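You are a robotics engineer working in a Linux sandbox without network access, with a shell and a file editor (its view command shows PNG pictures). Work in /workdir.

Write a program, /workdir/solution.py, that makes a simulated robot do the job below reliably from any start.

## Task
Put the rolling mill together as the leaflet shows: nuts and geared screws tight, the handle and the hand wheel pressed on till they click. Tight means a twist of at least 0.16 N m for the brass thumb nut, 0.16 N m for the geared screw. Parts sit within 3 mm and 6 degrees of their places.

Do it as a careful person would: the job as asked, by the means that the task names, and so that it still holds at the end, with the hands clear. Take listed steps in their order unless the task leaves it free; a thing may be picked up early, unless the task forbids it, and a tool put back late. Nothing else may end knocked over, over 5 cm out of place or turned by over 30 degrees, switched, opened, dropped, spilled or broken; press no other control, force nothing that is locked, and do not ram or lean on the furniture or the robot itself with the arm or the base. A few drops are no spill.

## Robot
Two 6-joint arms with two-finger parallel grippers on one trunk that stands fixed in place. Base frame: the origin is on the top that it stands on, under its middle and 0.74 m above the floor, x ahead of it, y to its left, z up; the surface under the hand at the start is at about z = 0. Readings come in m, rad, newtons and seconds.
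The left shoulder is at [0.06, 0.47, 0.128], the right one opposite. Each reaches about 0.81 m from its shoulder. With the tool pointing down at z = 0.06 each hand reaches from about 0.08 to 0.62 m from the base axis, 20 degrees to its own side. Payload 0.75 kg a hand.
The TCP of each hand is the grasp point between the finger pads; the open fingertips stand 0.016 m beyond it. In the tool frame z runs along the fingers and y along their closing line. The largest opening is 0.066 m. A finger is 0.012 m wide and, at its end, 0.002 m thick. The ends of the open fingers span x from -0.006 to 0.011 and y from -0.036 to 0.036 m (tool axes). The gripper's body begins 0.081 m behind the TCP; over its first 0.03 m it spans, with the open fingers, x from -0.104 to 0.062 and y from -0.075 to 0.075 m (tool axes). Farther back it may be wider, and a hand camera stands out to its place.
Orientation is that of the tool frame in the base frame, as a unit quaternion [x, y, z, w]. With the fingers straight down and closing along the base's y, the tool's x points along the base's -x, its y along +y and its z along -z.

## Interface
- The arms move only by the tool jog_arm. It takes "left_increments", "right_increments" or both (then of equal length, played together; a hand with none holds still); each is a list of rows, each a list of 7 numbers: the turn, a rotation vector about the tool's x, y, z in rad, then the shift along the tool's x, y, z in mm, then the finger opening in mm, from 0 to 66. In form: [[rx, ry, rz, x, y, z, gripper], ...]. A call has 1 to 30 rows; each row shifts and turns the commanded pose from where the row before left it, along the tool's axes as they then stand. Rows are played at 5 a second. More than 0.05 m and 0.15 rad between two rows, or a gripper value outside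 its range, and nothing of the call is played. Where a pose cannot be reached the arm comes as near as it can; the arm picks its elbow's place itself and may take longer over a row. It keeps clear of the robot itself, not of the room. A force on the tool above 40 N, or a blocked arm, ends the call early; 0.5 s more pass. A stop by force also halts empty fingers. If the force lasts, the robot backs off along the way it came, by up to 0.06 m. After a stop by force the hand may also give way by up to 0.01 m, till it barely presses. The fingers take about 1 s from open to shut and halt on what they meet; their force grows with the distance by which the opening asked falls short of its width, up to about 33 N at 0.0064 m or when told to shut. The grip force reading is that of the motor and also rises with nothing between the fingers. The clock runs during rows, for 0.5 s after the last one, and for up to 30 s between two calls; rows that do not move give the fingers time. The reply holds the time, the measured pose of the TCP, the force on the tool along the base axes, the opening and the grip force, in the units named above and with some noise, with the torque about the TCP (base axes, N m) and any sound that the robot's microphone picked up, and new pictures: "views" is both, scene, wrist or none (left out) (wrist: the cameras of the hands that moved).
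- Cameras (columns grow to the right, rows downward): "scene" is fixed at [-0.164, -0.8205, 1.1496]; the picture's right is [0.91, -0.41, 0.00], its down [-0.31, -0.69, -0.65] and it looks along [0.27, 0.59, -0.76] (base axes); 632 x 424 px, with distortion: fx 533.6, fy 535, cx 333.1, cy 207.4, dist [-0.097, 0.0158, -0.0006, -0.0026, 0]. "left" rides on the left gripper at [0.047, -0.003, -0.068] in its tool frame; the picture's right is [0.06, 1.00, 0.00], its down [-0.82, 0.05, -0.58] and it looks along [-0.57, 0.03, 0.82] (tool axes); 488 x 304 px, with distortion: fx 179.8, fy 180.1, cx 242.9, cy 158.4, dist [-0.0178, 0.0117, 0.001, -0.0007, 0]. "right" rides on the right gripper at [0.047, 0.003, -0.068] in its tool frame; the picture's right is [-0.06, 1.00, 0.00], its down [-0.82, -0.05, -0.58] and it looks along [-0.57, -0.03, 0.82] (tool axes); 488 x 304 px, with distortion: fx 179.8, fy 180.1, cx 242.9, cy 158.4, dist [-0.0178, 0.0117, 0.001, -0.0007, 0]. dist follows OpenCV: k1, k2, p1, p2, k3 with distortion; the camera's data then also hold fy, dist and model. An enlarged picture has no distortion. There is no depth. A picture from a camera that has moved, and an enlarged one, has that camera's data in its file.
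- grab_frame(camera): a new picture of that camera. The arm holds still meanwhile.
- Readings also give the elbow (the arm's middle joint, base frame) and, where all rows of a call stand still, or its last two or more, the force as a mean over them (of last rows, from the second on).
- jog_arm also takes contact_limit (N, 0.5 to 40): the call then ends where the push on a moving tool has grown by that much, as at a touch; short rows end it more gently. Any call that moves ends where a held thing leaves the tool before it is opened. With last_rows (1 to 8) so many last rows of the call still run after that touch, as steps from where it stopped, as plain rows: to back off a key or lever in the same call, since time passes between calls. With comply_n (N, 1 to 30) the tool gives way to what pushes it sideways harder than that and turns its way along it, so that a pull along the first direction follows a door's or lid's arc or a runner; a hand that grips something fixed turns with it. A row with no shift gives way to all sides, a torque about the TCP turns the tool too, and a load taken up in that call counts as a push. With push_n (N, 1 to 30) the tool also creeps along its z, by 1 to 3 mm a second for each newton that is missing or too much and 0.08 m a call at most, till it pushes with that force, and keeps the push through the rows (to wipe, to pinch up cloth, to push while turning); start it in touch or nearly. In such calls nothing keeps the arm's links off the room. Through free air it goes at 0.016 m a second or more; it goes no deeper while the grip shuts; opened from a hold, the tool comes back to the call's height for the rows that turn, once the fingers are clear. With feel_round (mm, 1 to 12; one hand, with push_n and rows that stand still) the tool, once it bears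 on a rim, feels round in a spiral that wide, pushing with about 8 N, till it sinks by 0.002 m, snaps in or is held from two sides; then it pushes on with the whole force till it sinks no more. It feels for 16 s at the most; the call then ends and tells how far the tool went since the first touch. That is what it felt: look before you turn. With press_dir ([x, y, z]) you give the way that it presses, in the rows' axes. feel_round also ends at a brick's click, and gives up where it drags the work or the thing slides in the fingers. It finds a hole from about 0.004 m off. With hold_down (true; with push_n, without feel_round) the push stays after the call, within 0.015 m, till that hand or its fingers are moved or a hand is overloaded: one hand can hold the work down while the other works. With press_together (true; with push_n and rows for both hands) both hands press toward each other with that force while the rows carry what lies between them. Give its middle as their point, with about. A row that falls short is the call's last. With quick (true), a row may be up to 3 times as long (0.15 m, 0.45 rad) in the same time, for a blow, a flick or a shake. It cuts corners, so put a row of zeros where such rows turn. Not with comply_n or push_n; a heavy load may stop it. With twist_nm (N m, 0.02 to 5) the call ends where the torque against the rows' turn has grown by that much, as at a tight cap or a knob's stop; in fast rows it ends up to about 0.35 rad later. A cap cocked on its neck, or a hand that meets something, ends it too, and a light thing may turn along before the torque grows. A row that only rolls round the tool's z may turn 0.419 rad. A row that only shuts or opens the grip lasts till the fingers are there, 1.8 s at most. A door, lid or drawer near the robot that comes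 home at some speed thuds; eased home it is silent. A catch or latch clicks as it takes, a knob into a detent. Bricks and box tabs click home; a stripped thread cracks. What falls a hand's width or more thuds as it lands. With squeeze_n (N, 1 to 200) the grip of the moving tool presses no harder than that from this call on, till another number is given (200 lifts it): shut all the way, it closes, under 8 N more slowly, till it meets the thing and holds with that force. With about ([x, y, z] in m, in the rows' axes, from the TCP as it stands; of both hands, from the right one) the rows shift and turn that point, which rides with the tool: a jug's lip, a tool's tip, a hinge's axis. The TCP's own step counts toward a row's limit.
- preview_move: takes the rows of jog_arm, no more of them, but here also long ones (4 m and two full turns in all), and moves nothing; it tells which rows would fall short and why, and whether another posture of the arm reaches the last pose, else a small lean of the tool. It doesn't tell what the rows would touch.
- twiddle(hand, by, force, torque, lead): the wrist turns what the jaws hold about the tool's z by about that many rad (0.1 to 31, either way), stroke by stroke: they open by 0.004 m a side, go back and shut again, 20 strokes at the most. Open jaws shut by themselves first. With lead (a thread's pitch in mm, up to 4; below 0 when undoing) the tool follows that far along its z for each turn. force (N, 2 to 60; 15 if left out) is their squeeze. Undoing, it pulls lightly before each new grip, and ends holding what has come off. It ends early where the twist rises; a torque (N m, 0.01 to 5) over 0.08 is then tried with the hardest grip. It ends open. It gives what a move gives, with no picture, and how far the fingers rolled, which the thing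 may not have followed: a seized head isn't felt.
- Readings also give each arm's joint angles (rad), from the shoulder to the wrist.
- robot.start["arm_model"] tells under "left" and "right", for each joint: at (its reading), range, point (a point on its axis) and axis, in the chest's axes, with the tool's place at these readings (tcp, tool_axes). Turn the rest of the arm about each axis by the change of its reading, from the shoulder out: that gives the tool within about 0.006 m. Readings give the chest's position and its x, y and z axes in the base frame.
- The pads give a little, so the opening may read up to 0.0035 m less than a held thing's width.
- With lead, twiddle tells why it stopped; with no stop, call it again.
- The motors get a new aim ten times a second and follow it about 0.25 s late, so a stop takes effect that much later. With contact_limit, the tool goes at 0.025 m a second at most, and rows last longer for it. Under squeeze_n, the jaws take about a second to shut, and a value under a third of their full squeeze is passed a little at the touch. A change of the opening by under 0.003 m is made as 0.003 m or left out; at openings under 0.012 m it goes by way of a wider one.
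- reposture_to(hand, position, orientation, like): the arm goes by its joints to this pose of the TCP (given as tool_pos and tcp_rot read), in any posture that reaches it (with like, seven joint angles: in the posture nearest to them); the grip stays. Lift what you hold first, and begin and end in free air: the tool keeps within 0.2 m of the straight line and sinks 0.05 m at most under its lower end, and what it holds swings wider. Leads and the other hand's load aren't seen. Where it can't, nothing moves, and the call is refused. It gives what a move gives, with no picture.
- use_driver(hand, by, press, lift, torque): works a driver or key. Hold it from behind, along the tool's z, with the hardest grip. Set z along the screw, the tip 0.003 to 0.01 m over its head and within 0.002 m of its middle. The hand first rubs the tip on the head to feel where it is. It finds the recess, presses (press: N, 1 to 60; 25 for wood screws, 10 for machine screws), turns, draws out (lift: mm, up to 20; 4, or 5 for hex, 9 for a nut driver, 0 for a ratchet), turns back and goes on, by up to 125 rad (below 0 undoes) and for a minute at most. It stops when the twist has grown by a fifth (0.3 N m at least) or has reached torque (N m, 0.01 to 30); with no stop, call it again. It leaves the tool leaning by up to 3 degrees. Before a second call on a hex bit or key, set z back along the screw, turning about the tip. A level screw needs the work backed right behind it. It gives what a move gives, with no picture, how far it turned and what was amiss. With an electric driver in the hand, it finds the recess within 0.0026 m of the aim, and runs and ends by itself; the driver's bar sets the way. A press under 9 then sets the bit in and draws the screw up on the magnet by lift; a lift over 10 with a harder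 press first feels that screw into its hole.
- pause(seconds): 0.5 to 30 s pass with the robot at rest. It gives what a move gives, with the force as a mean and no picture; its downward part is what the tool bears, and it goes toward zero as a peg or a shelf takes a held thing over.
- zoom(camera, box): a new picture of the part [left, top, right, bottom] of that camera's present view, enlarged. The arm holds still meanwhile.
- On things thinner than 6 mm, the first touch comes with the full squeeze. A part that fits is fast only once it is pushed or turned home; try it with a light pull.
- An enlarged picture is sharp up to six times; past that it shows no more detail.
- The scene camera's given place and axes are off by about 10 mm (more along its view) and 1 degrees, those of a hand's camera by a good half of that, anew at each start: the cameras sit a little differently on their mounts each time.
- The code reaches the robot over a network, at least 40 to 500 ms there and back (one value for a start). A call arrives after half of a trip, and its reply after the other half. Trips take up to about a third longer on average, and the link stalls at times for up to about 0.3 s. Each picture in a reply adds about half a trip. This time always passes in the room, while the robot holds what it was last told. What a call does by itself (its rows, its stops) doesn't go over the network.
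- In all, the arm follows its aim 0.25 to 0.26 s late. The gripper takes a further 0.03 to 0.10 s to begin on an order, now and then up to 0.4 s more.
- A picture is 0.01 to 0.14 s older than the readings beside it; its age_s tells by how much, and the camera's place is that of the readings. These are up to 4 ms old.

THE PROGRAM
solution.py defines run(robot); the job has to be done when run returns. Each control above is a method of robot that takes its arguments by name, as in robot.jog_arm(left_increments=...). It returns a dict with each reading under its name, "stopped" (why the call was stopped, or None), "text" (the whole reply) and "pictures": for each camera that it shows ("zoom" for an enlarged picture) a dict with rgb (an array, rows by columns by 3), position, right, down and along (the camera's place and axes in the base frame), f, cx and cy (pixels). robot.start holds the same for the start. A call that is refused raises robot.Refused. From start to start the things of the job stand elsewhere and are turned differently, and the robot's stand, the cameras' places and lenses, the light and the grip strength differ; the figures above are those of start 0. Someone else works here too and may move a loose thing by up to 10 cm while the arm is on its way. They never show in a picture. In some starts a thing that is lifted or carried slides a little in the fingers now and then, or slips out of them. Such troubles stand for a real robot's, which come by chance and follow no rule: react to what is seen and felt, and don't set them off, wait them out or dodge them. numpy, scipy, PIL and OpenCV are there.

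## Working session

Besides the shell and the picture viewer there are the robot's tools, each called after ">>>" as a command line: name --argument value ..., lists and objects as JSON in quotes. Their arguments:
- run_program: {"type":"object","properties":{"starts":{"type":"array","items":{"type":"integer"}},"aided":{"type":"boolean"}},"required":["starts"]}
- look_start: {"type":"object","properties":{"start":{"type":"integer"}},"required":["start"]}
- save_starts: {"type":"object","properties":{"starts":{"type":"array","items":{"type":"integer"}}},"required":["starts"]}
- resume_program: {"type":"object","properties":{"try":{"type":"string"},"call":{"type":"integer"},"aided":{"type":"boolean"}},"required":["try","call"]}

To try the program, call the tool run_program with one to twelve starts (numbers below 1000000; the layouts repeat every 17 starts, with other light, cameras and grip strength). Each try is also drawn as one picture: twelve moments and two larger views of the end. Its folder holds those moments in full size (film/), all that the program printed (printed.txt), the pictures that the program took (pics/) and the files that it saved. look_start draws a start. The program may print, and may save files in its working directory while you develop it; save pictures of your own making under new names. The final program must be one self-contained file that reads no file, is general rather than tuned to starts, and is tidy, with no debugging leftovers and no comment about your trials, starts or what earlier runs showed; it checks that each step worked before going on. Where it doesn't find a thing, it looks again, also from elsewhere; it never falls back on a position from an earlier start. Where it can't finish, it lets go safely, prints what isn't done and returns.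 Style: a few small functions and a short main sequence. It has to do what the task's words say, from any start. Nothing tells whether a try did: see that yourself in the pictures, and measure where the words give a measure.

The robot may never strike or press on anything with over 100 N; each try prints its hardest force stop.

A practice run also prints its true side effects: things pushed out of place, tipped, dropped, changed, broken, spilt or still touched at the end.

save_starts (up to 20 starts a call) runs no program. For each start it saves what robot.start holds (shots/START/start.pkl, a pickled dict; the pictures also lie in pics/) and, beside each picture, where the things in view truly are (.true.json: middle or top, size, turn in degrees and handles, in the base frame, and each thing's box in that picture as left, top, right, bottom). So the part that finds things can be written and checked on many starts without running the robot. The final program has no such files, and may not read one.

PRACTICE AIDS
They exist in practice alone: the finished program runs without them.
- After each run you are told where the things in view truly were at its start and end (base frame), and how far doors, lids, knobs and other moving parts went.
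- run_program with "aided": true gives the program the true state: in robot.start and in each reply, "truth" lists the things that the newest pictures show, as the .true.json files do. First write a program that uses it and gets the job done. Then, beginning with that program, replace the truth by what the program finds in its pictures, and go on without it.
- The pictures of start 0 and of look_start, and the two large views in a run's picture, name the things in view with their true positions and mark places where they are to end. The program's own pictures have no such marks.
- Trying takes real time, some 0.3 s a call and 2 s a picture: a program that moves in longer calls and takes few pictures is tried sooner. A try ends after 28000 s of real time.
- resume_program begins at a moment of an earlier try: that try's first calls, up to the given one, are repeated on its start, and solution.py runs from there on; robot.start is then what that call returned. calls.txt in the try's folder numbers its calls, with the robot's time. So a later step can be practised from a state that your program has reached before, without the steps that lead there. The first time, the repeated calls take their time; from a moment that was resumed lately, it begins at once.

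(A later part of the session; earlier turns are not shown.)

```bash
cd /workdir/dev; cat calib.py survey.py
```

```text
# ---------------------------------------------------------------- calibration on the fingers and on the mill's frame

def spread(mm, degrees):
    """The covariance of a step; each argument is one number or three."""
    return np.diag(np.r_[np.broadcast_to(mm, 3), np.radians(np.broadcast_to(degrees, 3))] ** 2.0)


def carry(covariance, T):
    """The covariance of a step that is given in other axes, which stand at T in the present ones."""
    A = np.zeros((6, 6))
    A[:3, :3] = A[3:, 3:] = T[:3, :3]
    A[:3, 3:] = np.cross(T[:3, 3], T[:3, :3], axis=0)
    return A @ covariance @ A.T


class Calibration:
    """A Kalman filter over both arms' errors and the frame's place (x, y, heading)."""

    def __init__(self, arms):
        self.arms, self.state = arms, np.zeros(27)
        arm = np.r_[np.radians([1.5, 0.8, 0.8, 3, 2, 3.5]), 5, 5, 9, np.radians([0.6, 0.6, 0.6])]
        self.covariance = np.diag(np.r_[arm, arm, 100, 100, 1] ** 2)

    def block(self, arm):
        return slice(0, 12) if arm.side == 1 else slice(12, 24)

    @property
    def frame(self):
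        return shift(*self.state[24:26]) @ spin(Z, np.degrees(self.state[26]))

    def begin(self, frame):
        self.state[24:] = *frame[:2, 3], np.arctan2(frame[1, 0], frame[0, 0])

    def predict(self, arm, state, on_frame):
        """How the camera would see the frame, or else the hand."""
        errors = state[self.block(arm)]
        seen = inv(MOUNTS[arm.side] @ nudge(errors[6:]))
        if on_frame:
            seen = seen @ inv(forward(arm.q + errors[:6], arm.side)[0]) @ shift(*state[24:26]) @ spin(Z, np.degrees(state[26]))
        return seen

    def slope(self, arm, state, on_frame):
        back = inv(self.predict(arm, state, on_frame))
        D = np.array([back @ self.predict(arm, state + 1e-5 * e, on_frame) for e in np.eye(27)])
        return np.c_[D[:, :3, 3], D[:, 2, 1], D[:, 0, 2], D[:, 1, 0]].T / 1e-5

    def expect(self, arm, on_frame):
        """The pose in which the camera should see it, and the covariance of that."""
        seen, H = self.predict(arm, self.state, on_frame), self.slope(arm, self.state, on_frame)
        return seen, H @ self.covariance @ H.T + self.noise(seen, on_frame)

    def noise(self, seen, on_frame):
        return carry(spread(0.5, 0.12) if on_frame else spread(0.1, 0.03), inv(seen))

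    def learn(self, arm, seen, info, on_frame):
        noise = np.linalg.inv(2 * info + 1e-6 * np.eye(6)) + self.noise(seen, on_frame)
        state = self.state
        for _ in range(3):
            H = self.slope(arm, state, on_frame)
            gain = self.covariance @ H.T @ np.linalg.inv(H @ self.covariance @ H.T + noise)
            state = self.state + gain @ (step_of(inv(self.predict(arm, state, on_frame)) @ seen) + H @ (state - self.state))
        self.state, self.covariance = state, self.covariance - gain @ H @ self.covariance
        for each in self.arms:
            each.errors = state[self.block(each)]


def match(view, shape, poses, reach, others=(), scale=None):
    """Slide the shape over the picture from each of the poses; (score, pose) for each, the best first."""
    found = []
    for seen in poses:
        points, tangents = view.edges(shape, seen, others, most=80)
        if len(points) >= 12:
            scale = scale or max(1, int(np.ptp(view.project(apply(seen, points)), axis=0).max() / 55))
            found.append(view.slide(points, tangents, seen, reach, scale))
    return sorted(found, key=lambda each: -each[0])


def calibrate_camera(calibration, arm):
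    """Find where the camera sits from pictures of the fingers at two openings."""
    for opening in (OPEN, 30.0):
        arm.grip(opening, rest=2)
        view, fingers = arm.zoom([124, 76, 364, 226]), finger_shape(arm.width)
        fingers.solids = []
        seen, covariance = calibration.expect(arm, False)
        poses = [shift(z=z) @ seen for z in range(-24, 25, 3)] if opening == OPEN else [seen]
        fits = [view.fit(fingers, start, covariance, reaches=(12, 8, 4, 2.5), prior=seen)
                for _, start in match(view, fingers, poses, 90 if opening == OPEN else 6, scale=3)[:4]]
        seen, info, share = max(fits, key=lambda fit: fit[2])
        if share > 0.5:
            calibration.learn(arm, seen, info, False)
    arm.opening = OPEN


def look_poses(arm, point, distance, headings=range(-180, 180, 15), slopes=(0, 15, 30, 45), row=75):
    """Reachable tool poses from which the point shows above the fingers, the view leaning by one of the slopes."""
    ray = arm.mount[:3, :3] @ unit([0, (row - 158) / 180, 1])
    hand = spin(Y, np.degrees(np.arctan2(-ray[0], ray[2]))) @ pose(-arm.mount[:3, 3] - distance * ray)
    poses = np.array([pose(point) @ spin(Z, heading) @ spin(Y, -slope) @ DOWN @ hand for slope in slopes for heading in headings])
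    return poses[arm.reaches(poses)]


# ---------------------------------------------------------------- finding things in pictures from above

class Survey:
    """The edges of several pictures, laid over each other at any height above the table. Rows run along x.
    What the `hiding` things cover is left out, and so are the edges of the `explained` ones and, with them, of the table."""
    CORNER, CELL, SIZE = np.array([-60.0, -640.0]), 2.0, (400, 660)

    def __init__(self, views, hiding, explained=()):
        self.layers, self.levels = [], {}
        for view in views:
            lens, step = np.array([[view.f, 0, view.centre[0]], [0, view.f, view.centre[1]], [0, 0, 1]]), self.CELL / 2
            ground = np.c_[[0, step, 0, 0], [step, 0, 0, 0], [*self.CORNER + step / 2, 0, 1]]
            flat = cv2.warpPerspective(view.rgb, lens @ inv(view.camera)[:3] @ ground, (2 * self.SIZE[1], 2 * self.SIZE[0]),
                                       flags=cv2.INTER_LINEAR | cv2.WARP_INVERSE_MAP, borderMode=cv2.BORDER_REFLECT)
            edges = View(dict(rgb=flat, f=1, cx=0, cy=0)).edge_maps(2, floor=40.0)
            coarse = apply(inv(view.camera), self.grid(0.25))
            free = view.shows(coarse)
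            for shape, seen in view.blockers(hiding):
                free[free] = ~shape.hides(apply(inv(seen), coarse[free]), inv(seen)[:3, 3])
            free = cv2.resize(cv2.erode(free.astype(np.float32), np.ones((3, 3))), self.SIZE[::-1])
            eye, unknown = view.camera[:3, 3], np.ones(self.SIZE, np.float32)
            for thing in explained:
                points = apply(thing.pose, view.edges(thing.kind.look, inv(view.camera) @ thing.pose, most=1000)[0]) - eye
                cells = ((eye - points * eye[2] / points[:, 2:])[:, :2] - self.CORNER) / self.CELL
                unknown[tuple(np.clip(cells, 0, np.array(self.SIZE) - 1).astype(int).T)] = 0
            if explained:
                unknown[(cv2.blur(edges[0], (1, 61)) > 0.4) | (cv2.blur(edges[4], (61, 1)) > 0.4)] = 0
            free *= cv2.erode(unknown, np.ones((3, 3)))
            maps = np.dstack([*edges, np.ones(self.SIZE, np.float32)]) * free[..., None]
            self.layers.append((eye, np.split((255 * maps).astype(np.uint8), 3, axis=2)))

    @classmethod
    def grid(cls, fine=1):
        """Points of the table top, `fine` of them to a cell."""
        x, y = (cls.CORNER[k] + (np.arange(int(cls.SIZE[k] * fine)) + 0.5) * cls.CELL / fine for k in (0, 1))
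        return np.dstack(np.broadcast_arrays(x[:, None], y[None, :], 0.0))

    def level(self, z):
        if z not in self.levels:
            total = np.zeros((*self.SIZE, 9), np.uint16)
            for eye, maps in self.layers:
                k, (row, column) = 1 - z / eye[2], (eye[:2] - self.CORNER) / self.CELL - 0.5
                M = np.array([[k, 0, column * (1 - k)], [0, k, row * (1 - k)]])
                total += np.dstack([cv2.warpAffine(np.ascontiguousarray(part), M, self.SIZE[::-1]) for part in maps])
            count = total[..., 8:] / np.float32(255)
            self.levels[z] = np.ascontiguousarray(np.moveaxis(((total[..., :8] + 4) / (count + 0.15)).astype(np.uint8), 2, 0))
        return self.levels[z]

    def score(self, points, tangents):
        """For each cell, how well these edges are met when they are shifted there: those along their main direction
        and those across it, so that a long line counts for little."""
        totals, (n, m) = np.zeros((2, *self.SIZE), np.uint16), self.SIZE
        angles = np.arctan2(tangents[:, 1], -tangents[:, 0])
        across = np.cos(2 * angles - np.angle(np.exp(2j * angles).sum())) < 0
        across = across.astype(int) if across.mean() > 0.05 else np.arange(len(angles)) % 2
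        for (i, j, z), way, k in zip(np.round(points / [self.CELL, self.CELL, 4]).astype(int), np.round(angles * 8 / np.pi).astype(int), across):
            totals[k, max(0, -i):n - max(0, i), max(0, -j):m - max(0, j)] += \
                self.level(4 * z)[way % 8, max(0, i):n - max(0, -i), max(0, j):m - max(0, -j)]
        return cv2.sqrt(cv2.multiply(*totals, scale=1 / np.prod(np.bincount(across, minlength=2) + 1) / 255 ** 2, dtype=cv2.CV_32F))

    def propose(self, kind, rest, count, free, headings, raised=None, most=60):
        """(score, pose) for the likeliest places of a kind in one rest, over the free cells; `raised` marks those on a board."""
        shape, eye = kind.rough, 5000 * rest[2, :3]
        points, tangents = shape.outline(eye)
        keep = np.flatnonzero(~shape.hides(points, eye) & (shape.depth(points + 2.5 * rest[2, :3]) < -0.4) &
                              (np.abs(tangents @ rest[2, :3]) < 0.6) & (apply(rest, points)[:, 2] < 120))
        keep = keep[np.linspace(0, len(keep) - 1, min(most, len(keep))).astype(int)]
        best, which, poses = np.zeros(self.SIZE, np.float32), np.zeros(self.SIZE, np.uint16), []
        for heading, z in itertools.product(headings, (0,) if raised is None else (0, BOARD)):
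            poses.append(shift(z=z) @ spin(Z, heading) @ rest)
            score = self.score(apply(poses[-1], points[keep]), tangents[keep] @ poses[-1][:3, :3].T)
            better = (score > best) if raised is None else (score > best) & (raised == (z > 0))
            np.copyto(best, score, where=better)
            np.copyto(which, len(poses) - 1, where=better)
        best *= free
        apart = 13 if kind in PARTS else 101
        peaks = np.argwhere((best == cv2.dilate(best, np.ones((apart, apart)))) & (best > 0.12))
        peaks = peaks[np.argsort(-best[tuple(peaks.T)])[:count]]
        return [(best[i, j], shift(*self.CORNER + (np.array([i, j]) + 0.5) * self.CELL) @ poses[which[i, j]]) for i, j in peaks]


def lying(kind, T, mm, degrees):
    """The covariance, in the thing's axes, of a pose that is this unsure along and about the table's axes."""
    return carry(spread(mm, degrees), inv(T) @ pose(apply(T, kind.shape.ball[0])))


def weigh(kind, T, covariance, views, hiding, most=4, reach=6):
    """Fit a thing to the views that show it best. It keeps the share of its edges that they all bear out, and the evidence."""
    thing, shown = Thing(kind, T), []
    for view in views:
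        seen = inv(view.camera) @ T
        if view.shows(apply(seen, kind.shape.skin[::4])).mean() > 0.2:
            others = view.blockers(hiding)
            shown.append((len(view.edges(kind.look, seen, others, 5000)[0]) * kind.look.pitch + 1, view, inv(view.camera), others))
    shown = sorted(shown, key=lambda each: -each[0])[:most]
    if sum(view.has_colour(kind, back @ T, others) for _, view, back, others in shown) < max(len(shown) / 3, 1):
        return thing
    for allowed, reaches in ((covariance, (reach, reach * 0.6, 2.5)), (lying(kind, T, 1.0, 1.0), (2.5, 2.5))):
        T, stiff, pull, shares = thing.pose, np.linalg.inv(allowed), np.zeros(6), []
        for _, view, back, others in shown:
            got, info, share = view.fit(kind.look, back @ T, allowed, others, reaches)
            weight = share ** 2 * np.linalg.inv(np.linalg.inv(info + 1e-6 * np.eye(6)) + lying(kind, T, 1.0, 0.4))
            stiff, pull = stiff + weight, pull + weight @ step_of(inv(back @ T) @ got)
            shares.append(share)
        thing.pose = T @ nudge(np.linalg.solve(stiff, pull))
        thing.share = np.average(shares, weights=[each[0] ** 2 * (share + 0.01) for each, share in zip(shown, shares)])
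        thing.evidence = (thing.share - 0.42) * np.sqrt(shown[0][0])
        if thing.share < 0.42:
            break
    return thing


def on_board(boards, points):
    return np.any([(np.abs(apply(inv(board.pose), points)[..., :2]) < 135).all(-1) for board in boards], axis=0)


def settled(kind, T, boards):
    """(pose, covariance) for the ways in which a thing may rest about there: flat, or leaning on a board's edge."""
    middle = apply(T, kind.shape.ball[0])
    flat = shift(z=BOARD * on_board(boards, middle) - apply(T, kind.shape.points)[:, 2].min()) @ T
    ways = [(flat, lying(kind, flat, (3, 3, 0.8), (1, 1, 6)))]
    for board in boards:
        local = apply(inv(board.pose), middle)
        axis = int(abs(local[1]) > abs(local[0]))
        if -4 < abs(local[axis]) - 135 < 0.8 * kind.shape.ball[1] and abs(local[1 - axis]) < 150:
            along = np.cross(Z, board.pose[:3, axis] * np.sign(local[axis]))
            for lean in (12, 20, 28):
                T = pose(middle) @ spin(along, lean) @ pose(-middle) @ flat
                T = shift(z=-apply(T, kind.shape.points)[:, 2].min()) @ T
                ways.append((T, lying(kind, T, (3, 3, 1.5), (4, 4, 6))))
    return [(T @ spin(Z, phase), covariance) for T, covariance in ways for phase in kind.phases]


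def clash(part, other):
    """Whether a part would take up the same room as another thing."""
    T, shape = inv(other.pose) @ part.pose, part.kind.shape
    return other.kind.shape.depth(apply(T, 0.7 * shape.skin + 0.3 * shape.ball[0])).max() > 0.5 or other.kind.shape.gap(shape, T) < -4


def find_fixtures(views, frame):
    """The two boards, the leaflet, and the y of the wall's foot."""
    survey, found = Survey(views, [frame]), []
    x, y, _ = np.moveaxis(survey.grid(), 2, 0)
    for kind, free, turn in ((ROLLER_BOARD, abs(y) < 520, 180), (PARTS_BOARD, abs(y) < 520, 180), (LEAFLET, (x > 450) & (abs(y) < 250), 21)):
        poses = survey.propose(kind, kind.rests[0], 4, free, np.arange(-turn, turn, 1.5), most=200)
        found.append(max((weigh(kind, T, lying(kind, T, (3, 3, 0.5), (0.3, 0.3, 1.5)), views, [frame], 5) for _, T in poses),
                         key=lambda thing: thing.evidence))
    line = (survey.level(0)[0] * (y > 560))[(x[:, 0] > 200) & (x[:, 0] < 640)].mean(0) / 255
    return found, y[0, line.argmax()] if line.max() > 0.15 else NEAREST_WALL


def coloured(kind, proposals, views, hiding):
    """The proposed poses, the likeliest first and eight at most for one spot, at which the views show the kind's colour."""
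    spots, sights = np.zeros((0, 2)), [(view, inv(view.camera), view.blockers(hiding)) for view in views]
    for _, T in sorted(proposals, key=lambda each: -each[0]):
        middle = apply(T, kind.shape.ball[0])[:2]
        if (np.linalg.norm(spots - middle, axis=1) < 20).sum() < 8:
            spots = np.vstack([spots, middle])
            if sum(view.has_colour(kind, back @ T, others) for view, back, others in sights) > (len(views) > 4):
                yield T


def propped(kind, T, things):
    """The pose, raised till the part no longer sinks into any of the things."""
    near = [thing for thing in things if thing.kind.shape.gap(kind.shape, inv(thing.pose) @ T, 1) < 0]
    return next((shift(z=z) @ T for z in range(0, 21, 2)
                 if all(thing.kind.shape.gap(kind.shape, inv(thing.pose) @ shift(z=z) @ T, 1) > -2.5 for thing in near)), T)


class Finder:
    """Finds the wanted parts (a list of kinds) among the known things. Where a sighting has come to nothing before,
    it has to be the clearer."""

    def __init__(self, views, wanted, known, boards, doubted):
        self.views, self.wanted, self.known, self.boards, self.doubted, self.found = views, list(wanted), known, boards, doubted, []
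        self.tall = [thing for thing in known if thing.kind in (FRAME, LEAFLET, GUARD, ROBOT, WALL)]

    def take(self, candidates, solid, least=0.52):
        for thing in sorted(candidates, key=lambda each: -each.evidence):
            doubts = sum(other.kind is thing.kind and np.linalg.norm(other.middle - thing.middle) < 12 for other in self.doubted)
            if thing.share > least + 0.09 * doubts and thing.kind in self.wanted and not any(clash(thing, other) for other in solid + self.found):
                self.wanted.remove(thing.kind)
                self.found.append(thing)

    def free(self):
        """The cells of a survey that lie on the table and over which no part is known."""
        x, y, _ = np.moveaxis(Survey.grid(), 2, 0)
        side = max(thing.pose[1, 3] for thing in self.known if thing.kind is WALL)
        free = ((x < BACK_WALL - 8) & (y > side - TOP_WIDTH) & (y < side - 8)).astype(np.uint8)
        for thing in self.known + self.found:
            if thing.kind in PARTS:
                cells = (apply(thing.pose, thing.kind.shape.skin)[:, :2] - Survey.CORNER) / Survey.CELL
                cv2.fillConvexPoly(free, cv2.convexHull(cells[:, ::-1].astype(np.int32)), 0)
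        return free

    def in_holders(self):
        places = [(kind, board.pose @ place @ spin(Z, phase)) for board in self.boards for holder, kind, place in HOLDERS
                  if holder is board.kind and kind in self.wanted for phase in kind.phases]
        self.take([weigh(kind, T, lying(kind, T, (2, 2, 1), 2), self.views, self.tall) for kind, T in places],
                  [thing for thing in self.known if thing not in self.boards])

    def at_rest(self):
        """Parts that lie level, or lean on a board's edge."""
        survey = Survey(self.views, self.tall)
        raised = on_board(self.boards, survey.grid())
        for family in ([BRIDGE], [GUARD], [PLAIN, GROOVED], [SHORT, TALL, GEAR], [BLACK, SCREW, HANDLE, WHEEL], [TABLE], [NUT], [WASHER]):
            candidates, free = [], self.free()
            for kind in (kind for kind in family if kind in self.wanted):
                for usual, rest in zip([1, 0, 0, 0], kind.rests):
                    proposals = survey.propose(kind, rest, 30, free, kind.headings(rest, 10), raised)
                    for T in itertools.islice(coloured(kind, proposals, self.views, self.tall), 5 if usual else 3):
                        for twin in twins(kind) if usual else (kind,):
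                            for way in settled(twin, T, self.boards):
                                candidates.append(weigh(twin, *way, self.views, self.tall))
                                candidates[-1].evidence *= 1 if usual else 0.75
            self.take(candidates, self.known, 0.58)
        self.found = [self.tilted(thing) for thing in self.found]

    def tilted(self, thing):
        """A part that fits only roughly, or the same one leaning a little if that fits much better."""
        kind, middle, others = thing.kind, pose(thing.middle), [other for other in self.known + self.found if other is not thing]
        if thing.share > 0.75 or kind in (PLAIN, GROOVED):
            return thing
        poses = [middle @ spin(spin(Z, way)[:3, 0], 16) @ inv(middle) @ thing.pose for way in range(0, 360, 45)]
        poses = [propped(kind, shift(z=-apply(T, kind.shape.points)[:, 2].min()) @ T, others) for T in poses]
        best = self.fitted(kind, poses, 2)[0]
        say('tilted', kind.name, thing.middle.round(), round(thing.share, 2), round(best.share, 2), round(angle(best.pose[:3, 2], Z)))
        return best if best.share > thing.share + 0.09 else thing

    def fitted(self, kind, poses, count):
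        """Parts fitted from the best few of these rough poses, the best first."""
        rough = sorted((weigh(kind, T, lying(kind, T, 3, 7), self.views, self.tall, reach=8) for T in poses), key=lambda each: -each.evidence)
        return sorted((weigh(kind, thing.pose @ spin(Z, phase), lying(kind, thing.pose, 2, 4), self.views, self.tall)
                       for thing in rough[:count] for phase in kind.phases), key=lambda each: -each.evidence)

    def any_way_up(self):
        """Parts that lie on the frame or are propped up on anything."""
        things, hiding = self.known + self.found, [thing for thing in self.tall if thing.kind is not FRAME]
        survey = Survey(self.views, hiding, [thing for thing in things if thing not in hiding])
        for kind in dict.fromkeys(self.wanted):
            free = self.free()
            proposals = [each for rest in kind.leanings() for each in survey.propose(kind, shift(z=4) @ rest, 12, free, kind.headings(rest, 15), most=40)]
            poses = [propped(kind, shift(z=-4) @ T, things) for T in itertools.islice(coloured(kind, proposals, self.views, self.tall), 150)]
            rough = self.fitted(kind, poses, 5)
            self.take(rough, self.known, 0.56)
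            say('odd', kind.name, [(t.middle.round().tolist(), round(float(t.share), 2), round(angle(t.pose[:3, 2], Z))) for t in rough[:5]])


def find_parts(*arguments):
    finder = Finder(*arguments)
    for stage in (finder.in_holders, finder.at_rest, finder.any_way_up):
        if finder.wanted:
            stage()
    return finder.found
```

```bash
cd /workdir/dev; cat sight.py grasp.py
```

```text
# ---------------------------------------------------------------- close looks

def refine(view, kind, start, prior, covariance, others, reaches):
    """Fit a part. Its edges are chamfered, so its size in the picture tells its distance only roughly."""
    middle, radius = kind.look.ball
    ray = np.r_[(middle - inv(prior)[:3, 3]) * 0.3 / radius, 0, 0, 0]
    covariance = covariance + np.outer(ray, ray)
    got, info, share = view.fit(kind.look, start, covariance, others, reaches, prior)
    return got @ nudge(-ray * (ray @ np.linalg.solve(covariance, step_of(inv(prior) @ got)))), info, share


def track(view, kind, seen, covariance, others, reach):
    """Fit a thing that should show at about `seen`, give or take `reach` mm: (pose, information, share of edges met)."""
    pixels = view.f * reach / np.linalg.norm(apply(seen, kind.look.ball[0]))
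    poses = [seen @ spin(Z, phase) for phase in kind.phases]
    starts = poses + [start for _, start in match(view, kind.look, poses, min(pixels, 120), others)[:2]]
    got, info, share = max((refine(view, kind, start, unspun(kind, start, seen, True), covariance, others, (10, 6, 4, 2.5))
                            for start in starts), key=lambda fit: fit[2])
    return unspun(kind, got, seen), info, share


def unspun(kind, T, like, back=False):
    """A round thing's pose T, turned about its axis to match another pose; with `back`, that one turned to match T."""
    R = inv(T) @ like
    turn = 0 if kind.turn else np.degrees(np.arctan2(R[1, 0] - R[0, 1], R[0, 0] + R[1, 1]))
    return like @ spin(Z, -turn) if back else T @ spin(Z, turn)


def recognise(view, kinds, believed, hiding, boards, reach=22.0):
    """The best account of what lies where a thing is believed to be, over these kinds and all their rests."""
    camera, others, middle = view.camera, view.blockers(hiding), believed.middle
    seen, _, share = track(view, believed.kind, inv(camera) @ believed.pose, lying(believed.kind, believed.pose, (4, 4, 0.8), 3), others, 10)
    things = [appraised(view, believed.kind, seen, share, others, 1.1)] * bool(view.has_colour(believed.kind, seen, others))
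    for kind in kinds:
        for usual, rest in zip([1, 0, 0, 0], kind.rests):
            ways = [settled(kind, shift(*middle[:2]) @ spin(Z, heading) @ rest, boards)[0][0] for heading in kind.headings(rest, 12)]
            pixels = view.f * reach / np.linalg.norm(middle - camera[:3, 3])
            for _, seen in match(view, kind.rough, [inv(camera) @ T for T in ways], pixels, others)[:3 if usual else 2]:
                wanted, ray = apply(ways[0], kind.shape.ball[0]), apply(camera @ seen, kind.shape.ball[0]) - camera[:3, 3]
                T = shift(*camera[:3, 3] + ray * (wanted[2] - camera[2, 3]) / ray[2] - wanted) @ nearest(ways, camera @ seen)
                for T, covariance in settled(kind, T, boards):
                    if view.has_colour(kind, inv(camera) @ T, others):
                        seen, _, share = refine(view, kind, *[inv(camera) @ T] * 2, covariance + lying(kind, T, (1, 1, 0.5), (1, 1, 4)), others, (14, 9, 6, 4, 2.5))
                        things.append(appraised(view, kind, seen, share, others, 1 if usual else 0.85))
    best = max(things, key=lambda thing: thing.evidence, default=None)
    if best and best.kind is GUARD and best.pose[2, 2] > 0.8:
        best.pose = camera @ facing(view, inv(camera) @ best.pose, others)
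    return best


def facing(view, seen, others):
    """The standing guard's pose, turned round if its colour fills that outline better: its edges hardly tell front from back."""
    poses = [seen, seen @ spin(Z, 180)]
    (red, _, blue), covers = view.colours(GUARD.shape, poses, others, 61)
    like, unlike = (np.abs(red - blue - np.median((red - blue)[where])) for where in (covers[0] & covers[1], ~covers[0] & ~covers[1]))
    say('  facing', [int(((like < unlike) == cover)[covers[0] != covers[1]].sum()) for cover in covers])
    return poses[np.argmax([((like < unlike) == cover).sum() for cover in covers])]


def nearest(poses, T):
    return min(poses, key=lambda each: angle_between(each, T))


def appraised(view, kind, seen, share, others, favour):
    thing = Thing(kind, view.camera @ seen)
    thing.share, thing.evidence = share, favour * (share - 0.3) * (len(view.edges(kind.look, seen, others, 5000)[0]) * kind.look.pitch) ** 0.35
    return thing


# ---------------------------------------------------------------- ways to hold a part

# where the fingers pinch: the point, the closing line, the width there and how far the fingertips go past the point
PINCHES = {
    SHORT: [((0, 0, 12), X, 29.2, 3), ((11.5, 0, 11), Y, 44, 4), ((0, 12, 11), Z, 22, 3)],
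    TALL: [((0, 0, 24), X, 29.2, 3), ((11.5, 0, 17.5), Y, 44, 4), ((0, 12, 17.5), Z, 35, 3)],
    BLACK: [((0, 0, 14.5), X, 29.2, 3), ((11.5, 0, 9), Y, 44, 4), ((0, 12, 9), Z, 18, 3)],
    PLAIN: [((0, 0, -6), X, 32, 6)],
    GROOVED: [((0, 0, -8), X, 32, 6)],
    TABLE: [((0, 0, 60), X, 53.6, 3), ((0, 9, 60), X, 53.6, 3), ((0, 0, 35), Y, 16, 4), ((0, 0, 35), X, 16, 4)],
    GUARD: [((0, 0, 90), Y, 44, 4), ((0, 0, 55), Y, 44, 4)],
    BRIDGE: [((0, 0, 20), X, 16.1, 6), ((0, 0, 20), Y, 16.1, 6)],
    WASHER: [((0, 0, 1), X, 17.6, 2.5), ((0, 0, 1), X, 17.6, -2.5)],
    NUT: [((0, 0, 9.5), X, 21.6, 5)],
    SCREW: [((0, 0, 46.5), X, 46.6, 5.5)],
    GEAR: [((0, 0, 6.5), X, 46.6, 4), ((0, 0, 17.5), X, 17.6, 3.5)],
    HANDLE: [((0, 0, 5.5), X, 17, 4), ((0, 0, 19), Y, 17, 5), ((17, 0, 19), Z, 11.8, 3.5), ((-17, 0, 19), Z, 11.8, 3.5)],
    WHEEL: [((0, 0, 16), X, 55.6, 5)]}
REGRASP, RISKS = 3.0, {SCREW: 15, WASHER: 40, TABLE: 1.5, PLAIN: 15, GROOVED: 15, HANDLE: 3}  # the cost of setting a part down


class Grasp:
    """`tool` is the tool's pose in the part's axes; `slant` is the angle between the fingers and the part's axis.
    With a grasp that `grazes`, the fingertips go on down to the top on which the part lies."""

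    def __init__(self, kind, pinch, rank, degrees, sign):
        point, closing, self.width, bite = pinch
        start = -Z if closing[2] == 0 else Y
        way = spin(closing, degrees)[:3, :3] @ start
        self.kind, self.slant = kind, angle(way, -Z)
        self.tool = pose(point, np.c_[np.cross(sign * closing, way), sign * closing, way]) @ shift(-1.2 if kind in (NUT, SCREW) else -2.5, 0, bite - 16)
        self.grazes = bite < 0
        self.cost = 0.3 * rank + self.grazes * (3 + abs(degrees) / 4) + 0.05 * max(0, -apply(inv(self.tool), kind.shape.ball[0])[0])

    def possible(self):
        return hand_shape(round(self.width + 3)).gap(self.kind.shape, inv(self.tool), 2) > 0.3

    def discourage(self):
        """Make this grasp and those like it a little dearer, after it has failed."""
        for other in grasps(self.kind):
            other.cost += 0.8 * (other.width == self.width and angle_between(other.tool, self.tool) < 20)


@functools.lru_cache(None)
def grasps(kind):
    return [Grasp(kind, pinch, rank, degrees, sign) for rank, pinch in enumerate(PINCHES[kind])
            for degrees in np.arange(-180, 180, 7.5) for sign in ((1, -1) if kind.turn else (1,))]


@functools.lru_cache(None)
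def symmetries(kind):
    turned = [spin(Z, degrees) for degrees in range(0, 360, kind.turn or 10)]
    middle = pose(kind.shape.ball[0] * Z)
    return np.array(turned + [T @ middle @ spin(X, 180) @ inv(middle) for T in turned if kind.flips])


class Place:
    """A pose at which a part is taken or let go. It leaves along `way`, must be reached at all these `heights`
    along it, and may be let go between the two heights of `drop`."""

    def __init__(self, cell, thing, where, way=Z, heights=(0, 35), drop=(0, 0), slant=180):
        self.cell, self.thing, self.way, self.heights, self.drop = cell, thing, way, heights, drop
        self.pose, self.grasps, self.checked = where, grasps(thing.kind), {}
        self.tools = where @ symmetries(thing.kind) @ np.array([grasp.tool for grasp in self.grasps])[:, None]
        able = (self.tools[..., 2, 2] < 0.15) & np.array([grasp.slant <= slant for grasp in self.grasps])[:, None]
        able &= (self.tools[..., 2, :] @ HAND_CORNERS.T).min(-1) > 4
        self.costs = {arm: np.full(able.shape, np.inf) for arm in cell.arms}
        for arm in cell.arms:
            self.costs[arm][able] = np.max([arm.effort(pose(way * h) @ self.tools[able]) for h in heights], axis=0)

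    def option(self, arm, g):
        """The cheapest free way to use a grasp here: (cost, tool pose, opening, height of letting go), or an endless cost."""
        if (arm, g) not in self.checked:
            costs, best = self.costs[arm][g], (np.inf,)
            for s in np.argsort(costs)[:24]:
                if costs[s] < best[0] - 0.3 and self.grasps[g].possible:
                    best = min(best, self.free(self.tools[g, s], self.grasps[g], costs[s]), key=lambda each: each[0])
            self.checked[arm, g] = best
        return self.checked[arm, g]

    def free(self, tool, grasp, cost):
        room = lambda height, opening: self.cell.room(pose(self.way * height) @ tool, opening, skip=self.thing, most=8)
        for play in (16, 8):
            opening = min(grasp.width + play, OPEN)
            for height in np.unique(np.linspace(self.drop[0], self.drop[1], 4)) if room(self.drop[1], opening) > 1.5 else ():
                least = room(height, opening)
                if least > 1.5 and all(room(h, opening) > 2.5 for h in (height + 15, height + 30, self.heights[-1])):
                    return cost + (8 - least) / 6 + (height - self.drop[0]) / 8 + (16 - play) / 16, tool, opening, height
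        return np.inf,

    def best_costs(self, arm):
        """For each grasp what it costs here, as far as that has been checked."""
        return np.array([self.checked.get((arm, g), (cost,))[0] for g, cost in enumerate(self.costs[arm].min(1))])


class Carry:
    """One hand takes a part at one place and lets it go at another; `take` and `put` are options of these places."""

    def __init__(self, source, target, arm, g):
        self.arm, self.grasp, self.g, self.source, self.target = arm, source.grasps[g], g, source, target
        self.put = target.option(arm, g)
        self.take = source.option(arm, g) if self.put[0] < np.inf else self.put
        self.cost = self.take[0] + self.put[0] + self.grasp.cost


def bounds(source, target):
    """For each arm and grasp, what carrying a part between two places costs at least."""
    return np.array([source.best_costs(arm) + target.best_costs(arm) for arm in source.costs]) + [grasp.cost for grasp in source.grasps]


def direct(source, target, limit=np.inf):
    """The cheapest carry from one place to another that costs less than the limit, or None."""
    best, least = None, bounds(source, target)
    for n, g in zip(*np.unravel_index(np.argsort(least, axis=None), least.shape)):
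        if least[n, g] >= limit - 0.3:
            break
        carry = Carry(source, target, source.cell.arms[n], g)
        if carry.cost < limit:
            best, limit = carry, carry.cost
    return best


def free_spots(cell, thing):
    """Places on the bare table with room for a part: some that both arms reach well and some near the part."""
    grid = np.array([(x, y, 5.0) for x in range(110, 490, 15) for y in range(-330, 340, 15)])
    room = np.min([-other.kind.shape.depth(apply(inv(other.pose), grid)) for other in cell.things
                   if other is not thing and other.seat is None], axis=0) - min(np.ptp(thing.kind.shape.bounds, axis=0).max() / 2, 70)
    stretch = np.max([np.linalg.norm((grid - shoulder(side))[:, :2], axis=1) for side in (1, -1)], axis=0)
    spots = []
    for cost in [stretch] * 4 + [np.linalg.norm(grid - thing.middle, axis=1)] * 2:
        k = np.argmin(cost - 2 * np.minimum(room, 50) + 1e4 * (room < 12))
        spots += [grid[k, :2]] * bool(room[k] >= 12)
        room = np.where(np.linalg.norm(grid - grid[k], axis=1) < 40, 0, room)
    return spots


def plan(source, target):
    """The first carry on the cheapest way to the target: straight there, or by way of the table.
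    Where no whole way is found, any carry to a free spot."""
    cell, thing, kind = source.cell, source.thing, source.thing.kind
    best = direct(source, target)
    limit = (best.cost if best else 60.0) - REGRASP
    if limit > 1:
        stops = [Place(cell, thing, shift(*spot) @ spin(Z, heading) @ rest) for spot in free_spots(cell, thing)
                 for rest in kind.rests for heading in kind.headings(rest, 30)]
        risk = {stop: RISKS.get(kind, 0) if stop.pose[2, 2] > 0.999 else 2 for stop in stops}
        for n in range(60):
            least = {stop: bounds(source, stop).min() + bounds(stop, target).min() + risk[stop] for stop in stops}
            stop = min(stops, key=least.get, default=None)
            if stop is None or least[stop] > limit - 0.5 or best and n >= 10:
                break
            stops.remove(stop)
            there = direct(source, stop, limit)
            onward = there and direct(stop, target, limit - there.cost - risk[stop])
            if onward:
                best, limit = there, there.cost + onward.cost + risk[stop]
        if not best:
            stops = sorted(risk, key=lambda stop: bounds(source, stop).min() + risk[stop] + 0.1 * min(bounds(stop, target).min(), 60))
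            best = next(filter(None, (direct(source, stop) for stop in stops[:30])), None)
    return best
```

```bash
cd /workdir/dev; cat world.py steps.py start.py
```

```text
# ---------------------------------------------------------------- the work place

class Cell:
    """The arms and what is known of the things. `mill` is the frame together with the parts that are seated in it,
    and `doubted` are the sightings of parts that came to nothing."""

    def __init__(self, robot):
        self.arms = [Arm(robot, 'left'), Arm(robot, 'right')]
        self.calibration = Calibration(self.arms)
        self.things = [Thing(ROBOT, np.eye(4)), Thing(WALL, np.eye(4)), Thing(WALL, shift(BACK_WALL, 400) @ spin(Z, -90))]
        self.boards, self.frame, self.mill, self.doubted, self.surveys = [], None, FRAME, [], 0
        self.place_wall(NEAREST_WALL)

    @property
    def clicked(self):
        return any(arm.clicked for arm in self.arms)

    def place_wall(self, y):
        self.things[1].pose, self.arms[0].rear = shift(y=y), y - shoulder(1)[1] - 60

    def place_mill(self, where):
        self.frame.pose = where
        for thing in self.things:
            if thing.seat is not None:
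                thing.pose = where @ thing.seat

    def rebuild_mill(self):
        shape = Shape(2.0).add(FRAME.shape, np.eye(4))
        for thing in self.things:
            if thing.seat is not None:
                shape.add(thing.kind.rough, thing.seat)
        self.mill = Kind('mill', shape, None, 360)

    def loose(self):
        """The things that are neither part of the mill nor in a hand."""
        return [thing for thing in self.things if thing.seat is None and thing.grip is None and thing is not self.frame]

    def missing(self):
        """The kinds of the parts whose places are not known."""
        return [kind for kind in PARTS for _ in range(kind.count - sum(thing.kind is kind for thing in self.things))]

    def near(self, point, skip=None, reach=60.0):
        """The things that are known to stand where they may hide something at this point."""
        return [thing for thing in self.things if thing is not skip and (thing.seat is not None or thing in (self.frame, *self.boards)) and
                np.linalg.norm(thing.middle - point) < thing.kind.shape.ball[1] + reach]

    def room(self, tool, opening, skip=None, most=25.0, load=None):
        """How far the hand and its load stay from the table, from all things and from where the robot lets no finger go."""
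        fingers = apply(tool, [(0, a * (opening / 2 + 10), -40) for a in (-1, 1)])
        for x, y, radius, top in ((0, 0, 88, 130), (60, 470, 141, 170), (60, -470, 141, 170)):
            most = min(most, np.maximum(np.hypot(*(fingers[:, :2] - (x, y)).T) - radius, fingers[:, 2] - top).min())
        for shape, T in [(hand_shape(round(opening)), tool)] + ([(load.kind.shape, tool @ load.grip)] if load else []):
            low, back = (shape.skin @ T[2, :3]).min() + T[2, 3], inv(T)
            most = min(most, low)
            for thing in self.things:
                if thing is not skip and thing.grip is None and thing.middle[2] + thing.kind.shape.ball[1] + most > low:
                    most = shape.gap(thing.kind.shape, back @ thing.pose, most)
        return most

    def route(self, arm, goal, level):
        """A way to the goal at this height, and by how much it comes too near to anything."""
        stations = [arm.tool] + [arm.eased(shift(z=level - T[2, 3]) @ T) for T in (arm.tool, goal) if T[2, 3] < level - 10] + [goal]
        path = np.vstack([arm.sweep(a, b) for a, b in zip(stations, stations[1:])])
        tools = np.vstack([[arm.tool], forward(path + arm.errors[:6], arm.side)[0]])
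        rooms = np.array([self.room(T, arm.width if arm.held else arm.opening, load=arm.held) for T in tools])
        needs = [rooms[k] - 2 + 0.25 * np.linalg.norm(tools[:, :3, 3] - tools[k, :3, 3], axis=1) for k in (0, -1)]
        return path, (np.minimum(np.minimum(*needs), 22) - rooms).max()

    def travel(self, arm, goal):
        """Go to a pose in free air, over whatever stands between, with the other arm out of the way."""
        for other in self.arms:
            if other is not arm and not other.parked:
                self.park(other)
        self.fly(arm, goal)

    def fly(self, arm, goal):
        far, best = np.linalg.norm(goal[:2, 3] - arm.tool[:2, 3]) > 60, (None, np.inf)
        for level in (130 * far, 180, 220, 260, 300, 350):
            best = min(best, self.route(arm, goal, level), key=lambda each: each[1])
            if best[1] <= 0:
                break
        arm.parked = False
        arm.follow(best[0])

    def park(self, arm):
        self.fly(arm, look_poses(arm, (260, 400 * arm.side, 0), 365, headings=(0,), slopes=(0, -10, 10))[0])
        arm.parked = True

    def view_from_best(self, arm, thing, elsewhere=False):
        """Go to a pose nearby from which much of a thing shows, and its height too; if asked, from another side than now."""
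        poses = look_poses(arm, thing.middle, 140 + thing.kind.shape.ball[1], range(-180, 180, 20), (35, 45, 55))
        costs = 0.1 * np.abs((arm.joints(poses) - arm.q) * [4, 4, 3, 1, 1, 0.6]).sum(1) + 0.03 * arm.effort(poses)
        if elsewhere:
            costs += np.linalg.norm((poses @ arm.mount - arm.camera)[:, :3, 3], axis=1) < 90
        best, others = (-np.inf, None), self.near(thing.middle, thing)
        for k in np.argsort(costs)[:30]:
            back = inv(poses[k] @ arm.mount)
            if 1 - costs[k] > best[0] and self.room(poses[k], arm.opening) > 15:
                hiding = [arm.fingers()] + [(other.kind.shape, back @ other.pose) for other in others]
                shown = [len(View.any().edges(thing.kind.rough, back @ thing.pose, each, 100)[0]) for each in (hiding, ())]
                best = max(best, (shown[0] / max(shown[1], 1) - costs[k], poses[k]), key=lambda each: each[0])
        if best[1] is not None:
            self.travel(arm, best[1])

    def picture(self, arm, things, margin=8.0):
        """An enlarged picture of these things, with a margin in mm."""
        points = np.vstack([apply(inv(arm.mount) @ thing.grip if thing is arm.held else inv(arm.camera) @ thing.pose, thing.kind.shape.skin)
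                            for thing in things])
        return arm.zoom_on(points, 3 + 180 * margin / points[:, 2].mean())

    def hand(self, arm):
        """What the hand hides from its camera."""
        return [arm.fingers()] + ([(arm.held.kind.shape, inv(arm.mount) @ arm.held.grip)] if arm.held else [])

    def see_mill(self, arm):
        """Measure where the mill stands as this arm sees it from here, looking wider if need be; whether it was found."""
        flat, back, others = flattened(self.frame.pose), inv(arm.camera), self.hand(arm)
        seen, _, share = track(self.picture(arm, [self.frame], 0), self.mill, back @ flat, spread((2.5, 2.5, 1.5), (0.4, 0.4, 1)), others, 10)
        if share < 0.4:
            view = arm.zoom([0, 0, 488, 304])
            starts = match(view, self.mill.shape, [back @ flat @ spin(Z, turn) for turn in range(-30, 31, 3)], 120, others, scale=2)
            priors = [back @ flattened(arm.camera @ view.fit(self.mill.shape, start, spread(15, 8), others)[0]) for _, start in starts[:5]]
            seen, _, share = max((view.fit(self.mill.shape, prior, spread((4, 4, 1.5), (0.4, 0.4, 2)), others) for prior in priors),
                                 key=lambda fit: fit[2], default=(None, None, 0))
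            say('  wide look', round(share, 2))
            share -= 0.15
        self.frame.share = share
        if share > 0.4:
            self.place_mill(arm.camera @ seen)
        return share > 0.4

    def see_load(self, arm):
        """Measure how the part sits in the fingers, in which it may have slid or swung; whether it was found."""
        thing, back, pinch = arm.held, inv(arm.mount), shift(2.5, 0, 12)
        view, down = self.picture(arm, [thing], 12), arm.tool[2, :3] * [-1, 0, -1]
        others = view.blockers(self.near(arm.tool[:3, 3], thing))
        for swings, slides, mm, least in (((0,), (0,), 2, 0.6), ((0, -9, 9, -20, 20, -35, 35), (0, 5, -5, 10), 3, 0.42)):
            covariance = carry(spread((mm, 0.5, mm), (2, 6, 2)), inv(thing.grip) @ pinch)
            guesses = [back @ pose(down * slide) @ pinch @ spin(Y, swing) @ inv(pinch) @ thing.grip for swing in swings for slide in slides]
            seen, _, thing.share = max((track(view, thing.kind, guess, covariance, others, 8) for guess in guesses),
                                       key=lambda fit: fit[2] - np.linalg.norm(step_of(inv(fit[0]) @ back @ thing.grip) * [1, 1, 1, 50, 50, 50]) / 170)
            if thing.share > least:
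                thing.grip = arm.mount @ seen
                return True
        return False

    def see_part(self, arm, thing, guesses, mm=(3, 3, 0.8), degrees=3):
        """Measure a part that should be within a few `mm` of one of these poses; whether it is there."""
        view = self.picture(arm, [Thing(thing.kind, guess) for guess in guesses], 10)
        others = view.blockers(self.near(thing.middle, thing))
        fits = [track(view, thing.kind, inv(arm.camera) @ guess, lying(thing.kind, guess, mm, degrees), others, 3 * max(mm[0], 1.2)) for guess in guesses]
        seen, _, thing.share = max(fits, key=lambda fit: fit[2])
        if len(guesses) > 1: say('     guesses', [(round(fit[2], 2), dif(guesses[0], arm.camera @ fit[0])[:3].tolist()) for fit in fits])
        if thing.share > 0.42:
            thing.pose = arm.camera @ seen
        return thing.share > 0.42


def heading_of(T):
    return np.degrees(np.arctan2(T[1, 0], T[0, 0]))


def flattened(T, z=0.0):
    """The pose stood upright at this height."""
    return shift(*T[:2, 3], z) @ spin(Z, heading_of(T))


# ---------------------------------------------------------------- the leaflet

class Step:
    """A part and its seat in the frame's axes. It comes in along `way`, meets its first narrow place `entry` mm before
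    the seat, may be let go between the two heights of `drop`, and stays at the height `rest` till it is screwed or pressed home.
    A block slides down its slot pressed `outward`, so as to pass the end of the roller."""

    def __init__(self, kind, seat, entry, drop=(0, 0), rest=0.0, way=Z, outward=0.0):
        self.kind, self.seat, self.entry, self.drop, self.rest, self.way, self.outward = kind, seat, entry, drop, rest, way, outward

    def place(self, cell, thing, where=None):
        """The seat as a place; or else the pose on the way there at which the part got stuck."""
        frame = cell.frame.pose
        way, heights = frame[:3, :3] @ self.way, (0, self.entry + 8)
        if where is None:
            return Place(cell, thing, frame @ self.seat, way, heights, self.drop, 30 if self.kind is NUT else 180)
        return Place(cell, thing, where, way, heights)

    def at(self, cell, seat, height):
        return cell.frame.pose @ pose(self.way * height) @ seat


ENDS, LYING = (-1, 1), spin(Y, 90)
STEPS = [*[Step(SHORT, shift(48 * a, 0, 34), 84, (14, 23)) for a in ENDS],
         Step(PLAIN, shift(z=56.5) @ LYING, 17),
         *[Step(TALL, shift(48 * a, 0, 56), 62, (0, 6), outward=2.5 * a) for a in ENDS],
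         Step(GROOVED, shift(z=90.3) @ LYING, 17),
         *[Step(BLACK, shift(48 * a, 0, 91), 27, (5, 8), outward=2.5 * a) for a in ENDS],
         Step(TABLE, shift(0, -42.2, 14), 14),
         Step(GUARD, shift(-75, 0, 14), 13),
         Step(BRIDGE, shift(z=118), 28),
         *[Step(WASHER, shift(48 * a, 26 * a, 128), 18, (3, 9)) for a in ENDS],
         *[Step(NUT, shift(48 * a, 26 * a, 130), 16, (7.5, 7.5), 7.4) for a in ENDS],
         *[Step(SCREW, shift(48 * a, 0, 110), 18, (9.5, 9.5), 9.3) for a in ENDS],
         Step(GEAR, shift(z=150), 10),
         Step(HANDLE, shift(z=170), 10, (4.5, 5.5), 1.2),
         Step(WHEEL, shift(69, 0, 56.5) @ LYING, 19.5, (3.5, 3.5), 2.6, way=X)]


# ---------------------------------------------------------------- getting to know the place

WIDE = [108, 0, 380, 169]


def look_at(cell, arm, point, distance, headings=(0,), slopes=(0, 5, 10, -10, 15, 20, 25, 30, 35, 40)):
    """A wide picture of the table round a point, from the first of these directions that is free; or None."""
    for T in look_poses(arm, point, distance, headings, slopes):
        if cell.room(T, OPEN) > 15:
            arm.opening = OPEN
            cell.travel(arm, T)
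            return arm.zoom(WIDE)
    return None


def blue_spot(view):
    """The point of the table at which the picture's largest blue patch lies, or None."""
    colour = np.log(cv2.GaussianBlur(view.rgb.astype(np.float32), (0, 0), 1.5) + 8)
    blue = colour[..., 2] - colour[..., 0]
    mask = cv2.morphologyEx((blue > np.median(blue) + 0.45).astype(np.uint8), cv2.MORPH_CLOSE, np.ones((5, 5)))
    count, _, stats, middles = cv2.connectedComponentsWithStats(mask)
    if count < 2:
        return None
    ray = view.camera[:3, :3] @ np.r_[(middles[1 + stats[1:, 4].argmax()] - view.centre) / view.f, 1]
    return view.camera[:3, 3] + ray * (30 - view.camera[2, 3]) / ray[2]


def find_frame(cell):
    """Look for the blue frame between the arms; gives the arm that found it."""
    for point, arm in itertools.product(((300, 20, 50), (300, 150, 50), (300, -110, 50), (180, 20, 50)), cell.arms):
        view = look_at(cell, arm, point, 340, (0, -30 * arm.side, -60 * arm.side), (10, 20, 30, 40))
        spot = view and blue_spot(view)
        if spot is not None:
            poses = [inv(view.camera) @ shift(*spot[:2]) @ spin(Z, heading) for heading in range(0, 360, 4)]
            fits = [view.fit(FRAME.shape, seen, spread(10, 3), [arm.fingers()])
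                    for _, seen in match(view, FRAME.shape, poses, 30, [arm.fingers()], scale=2)[:10]]
            seen, info, share = max(fits, key=lambda fit: fit[2], default=(None, None, 0))
            say('find', spot.round(), share)
            if share > 0.45:
                cell.calibration.begin(view.camera @ seen)
                cell.calibration.learn(arm, seen, info, True)
                return arm
    raise Mishap('the frame is not to be found')


def frame_look(cell, arm):
    """Learn from a picture of the bare frame; gives how much better its keys show as believed than turned round."""
    seen, covariance = cell.calibration.expect(arm, True)
    view, others = arm.zoom_on(apply(seen, FRAME.shape.skin), 12), [arm.fingers()]
    roll = min(12, 3 * np.degrees(np.sqrt(covariance[5, 5])))
    poses = [spin(unit(apply(seen, FRAME.shape.ball[0])), turn) @ seen for turn in np.linspace(-roll, roll, 1 + 2 * int(roll / 1.5))]
    got, info, share = max((view.fit(FRAME.shape, start, covariance, others, (12, 8, 4, 2.5), seen)
                            for _, start in match(view, FRAME.shape, poses, view.f * 0.16, others)[:3]),
                           key=lambda fit: fit[2], default=(None, None, 0))
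    if share < 0.4:
        say('frame look failed', share)
        return 0.0
    cell.calibration.learn(arm, got, info, True)
    keys = [view.fit(keys_shape(), T, spread(0.3, 0.1), others + [(FRAME.shape, T)], (2.5,))[2] for T in (got, got @ spin(Z, 180))]
    say(arm.name, 'frame', round(share, 2), dif(got, seen), np.round(keys, 2))
    return keys[0] - keys[1]


def calibrate_joints(cell, arm):
    """Look at the frame from postures that differ as much as they can."""
    done, vote = [arm.q], 0.0
    for _ in range(5):
        poses = [T for T in look_poses(arm, apply(cell.calibration.frame, (0, 0, 60)), 270, slopes=(10, 25, 40), row=85)
                 if abs(arm.joints(T)[5]) < 2.2 and cell.room(T, OPEN) > 10]
        unlike = np.min([np.linalg.norm((arm.joints(np.array(poses)) - q) * [2, 1, 1, 1, 1.5, 0.6], axis=1) for q in done], axis=0)
        cell.travel(arm, poses[unlike.argmax()])
        done.append(arm.q)
        vote += frame_look(cell, arm)
    if vote < 0:
        cell.calibration.state[26] += np.pi


def overview(cell, turn=0):
    """Pictures from above of all the table that the arms reach; each turn takes them from other places."""
    dx, dy, heading = ((0, 0, 0), (40, 45, 25), (-25, -45, -25))[turn % 3]
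    views = [look_at(cell, arm, (x + dx, y + dy, 0), 365, (heading * arm.side, 0, -30 * arm.side))
             for arm, columns in zip(cell.arms, ((70, 250, 430), (-50, -230, -410))) for y, way in zip(columns, (-1, 1, -1))
             for x in (90, 230, 370, 510, 630)[:5 if turn else 4][::way]]
    return [view for view in views if view]


def start_up(cell):
    """Calibrate both arms and find all things."""
    unseen = Thing(UNSEEN, np.eye(4))
    cell.things.append(unseen)
    for arm in cell.arms:
        cell.park(arm)
        calibrate_camera(cell.calibration, arm)
    first = find_frame(cell)
    for arm in sorted(cell.arms, key=lambda each: each is not first):
        calibrate_joints(cell, arm)
    cell.frame = Thing(FRAME, cell.calibration.frame)
    views = overview(cell)
    fixtures, wall = find_fixtures(views, cell.frame)
    cell.place_wall(wall)
    say('wall', wall)
    cell.things.remove(unseen)
    cell.things, cell.boards = cell.things + [cell.frame] + fixtures, fixtures[:2]
    cell.things += find_parts(views, cell.missing(), cell.things, cell.boards, ())
    say('world', [(t.kind.name, t.middle.round().tolist(), round(t.share, 2)) for t in cell.things], 'missing', [k.name for k in cell.missing()])


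def look_round(cell, point, turn):
    """Two pictures of the table round a point; each turn takes them from other sides."""
    arm = cell.arms[int(point[1] < 0)]
    sides = (((0, (0, 10, 20, 30, 40)), (-70, (20, 30, 40))), ((60, (15, 25, 35)), (-120, (15, 25, 35))))[turn]
    views = [look_at(cell, arm, (*point[:2], 0), 290, np.array([0, -30, 30, -60, 60]) + heading * arm.side, slopes) for heading, slopes in sides]
    return [view for view in views if view]


def survey_anew(cell, turn):
    """Look over all the table and find the loose parts afresh; those that do not show are kept as they were known."""
    views, old = overview(cell, turn), [thing for thing in cell.loose() if thing.kind in PARTS and not thing.sure]
    cell.things = [thing for thing in cell.things if thing not in old]
    found = find_parts(views, cell.missing(), cell.things, cell.boards, cell.doubted)
    cell.things += found
    for thing in old:
        if thing.kind in cell.missing() and all(np.linalg.norm(thing.middle - other.middle) > 15 for other in found):
            cell.things.append(thing)
    say('survey', turn, [(t.kind.name, t.middle.round().tolist(), round(t.share, 2), round(angle(t.pose[:3, 2], Z))) for t in found], 'missing', [k.name for k in cell.missing()])


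def search(cell, kind, point):
    """Look for a part of this kind: near the point where one was lost, then all over the table."""
    known, views = sum(thing.kind is kind for thing in cell.things), []
    for turn in range(2 * (point is None), 5):
        if turn < 2:
            views += look_round(cell, point, turn)
            found = find_parts(views, [kind], cell.things, cell.boards, cell.doubted)
            cell.things += found
            say('search', turn, [(t.kind.name, t.middle.round().tolist(), round(t.share, 2), round(angle(t.pose[:3, 2], Z))) for t in found])
        else:
            cell.surveys += 1
            survey_anew(cell, cell.surveys)
        if sum(thing.kind is kind for thing in cell.things) > (known if turn < 2 else sum(each.kind is kind and each.seat is not None for each in cell.things)):
            return
```

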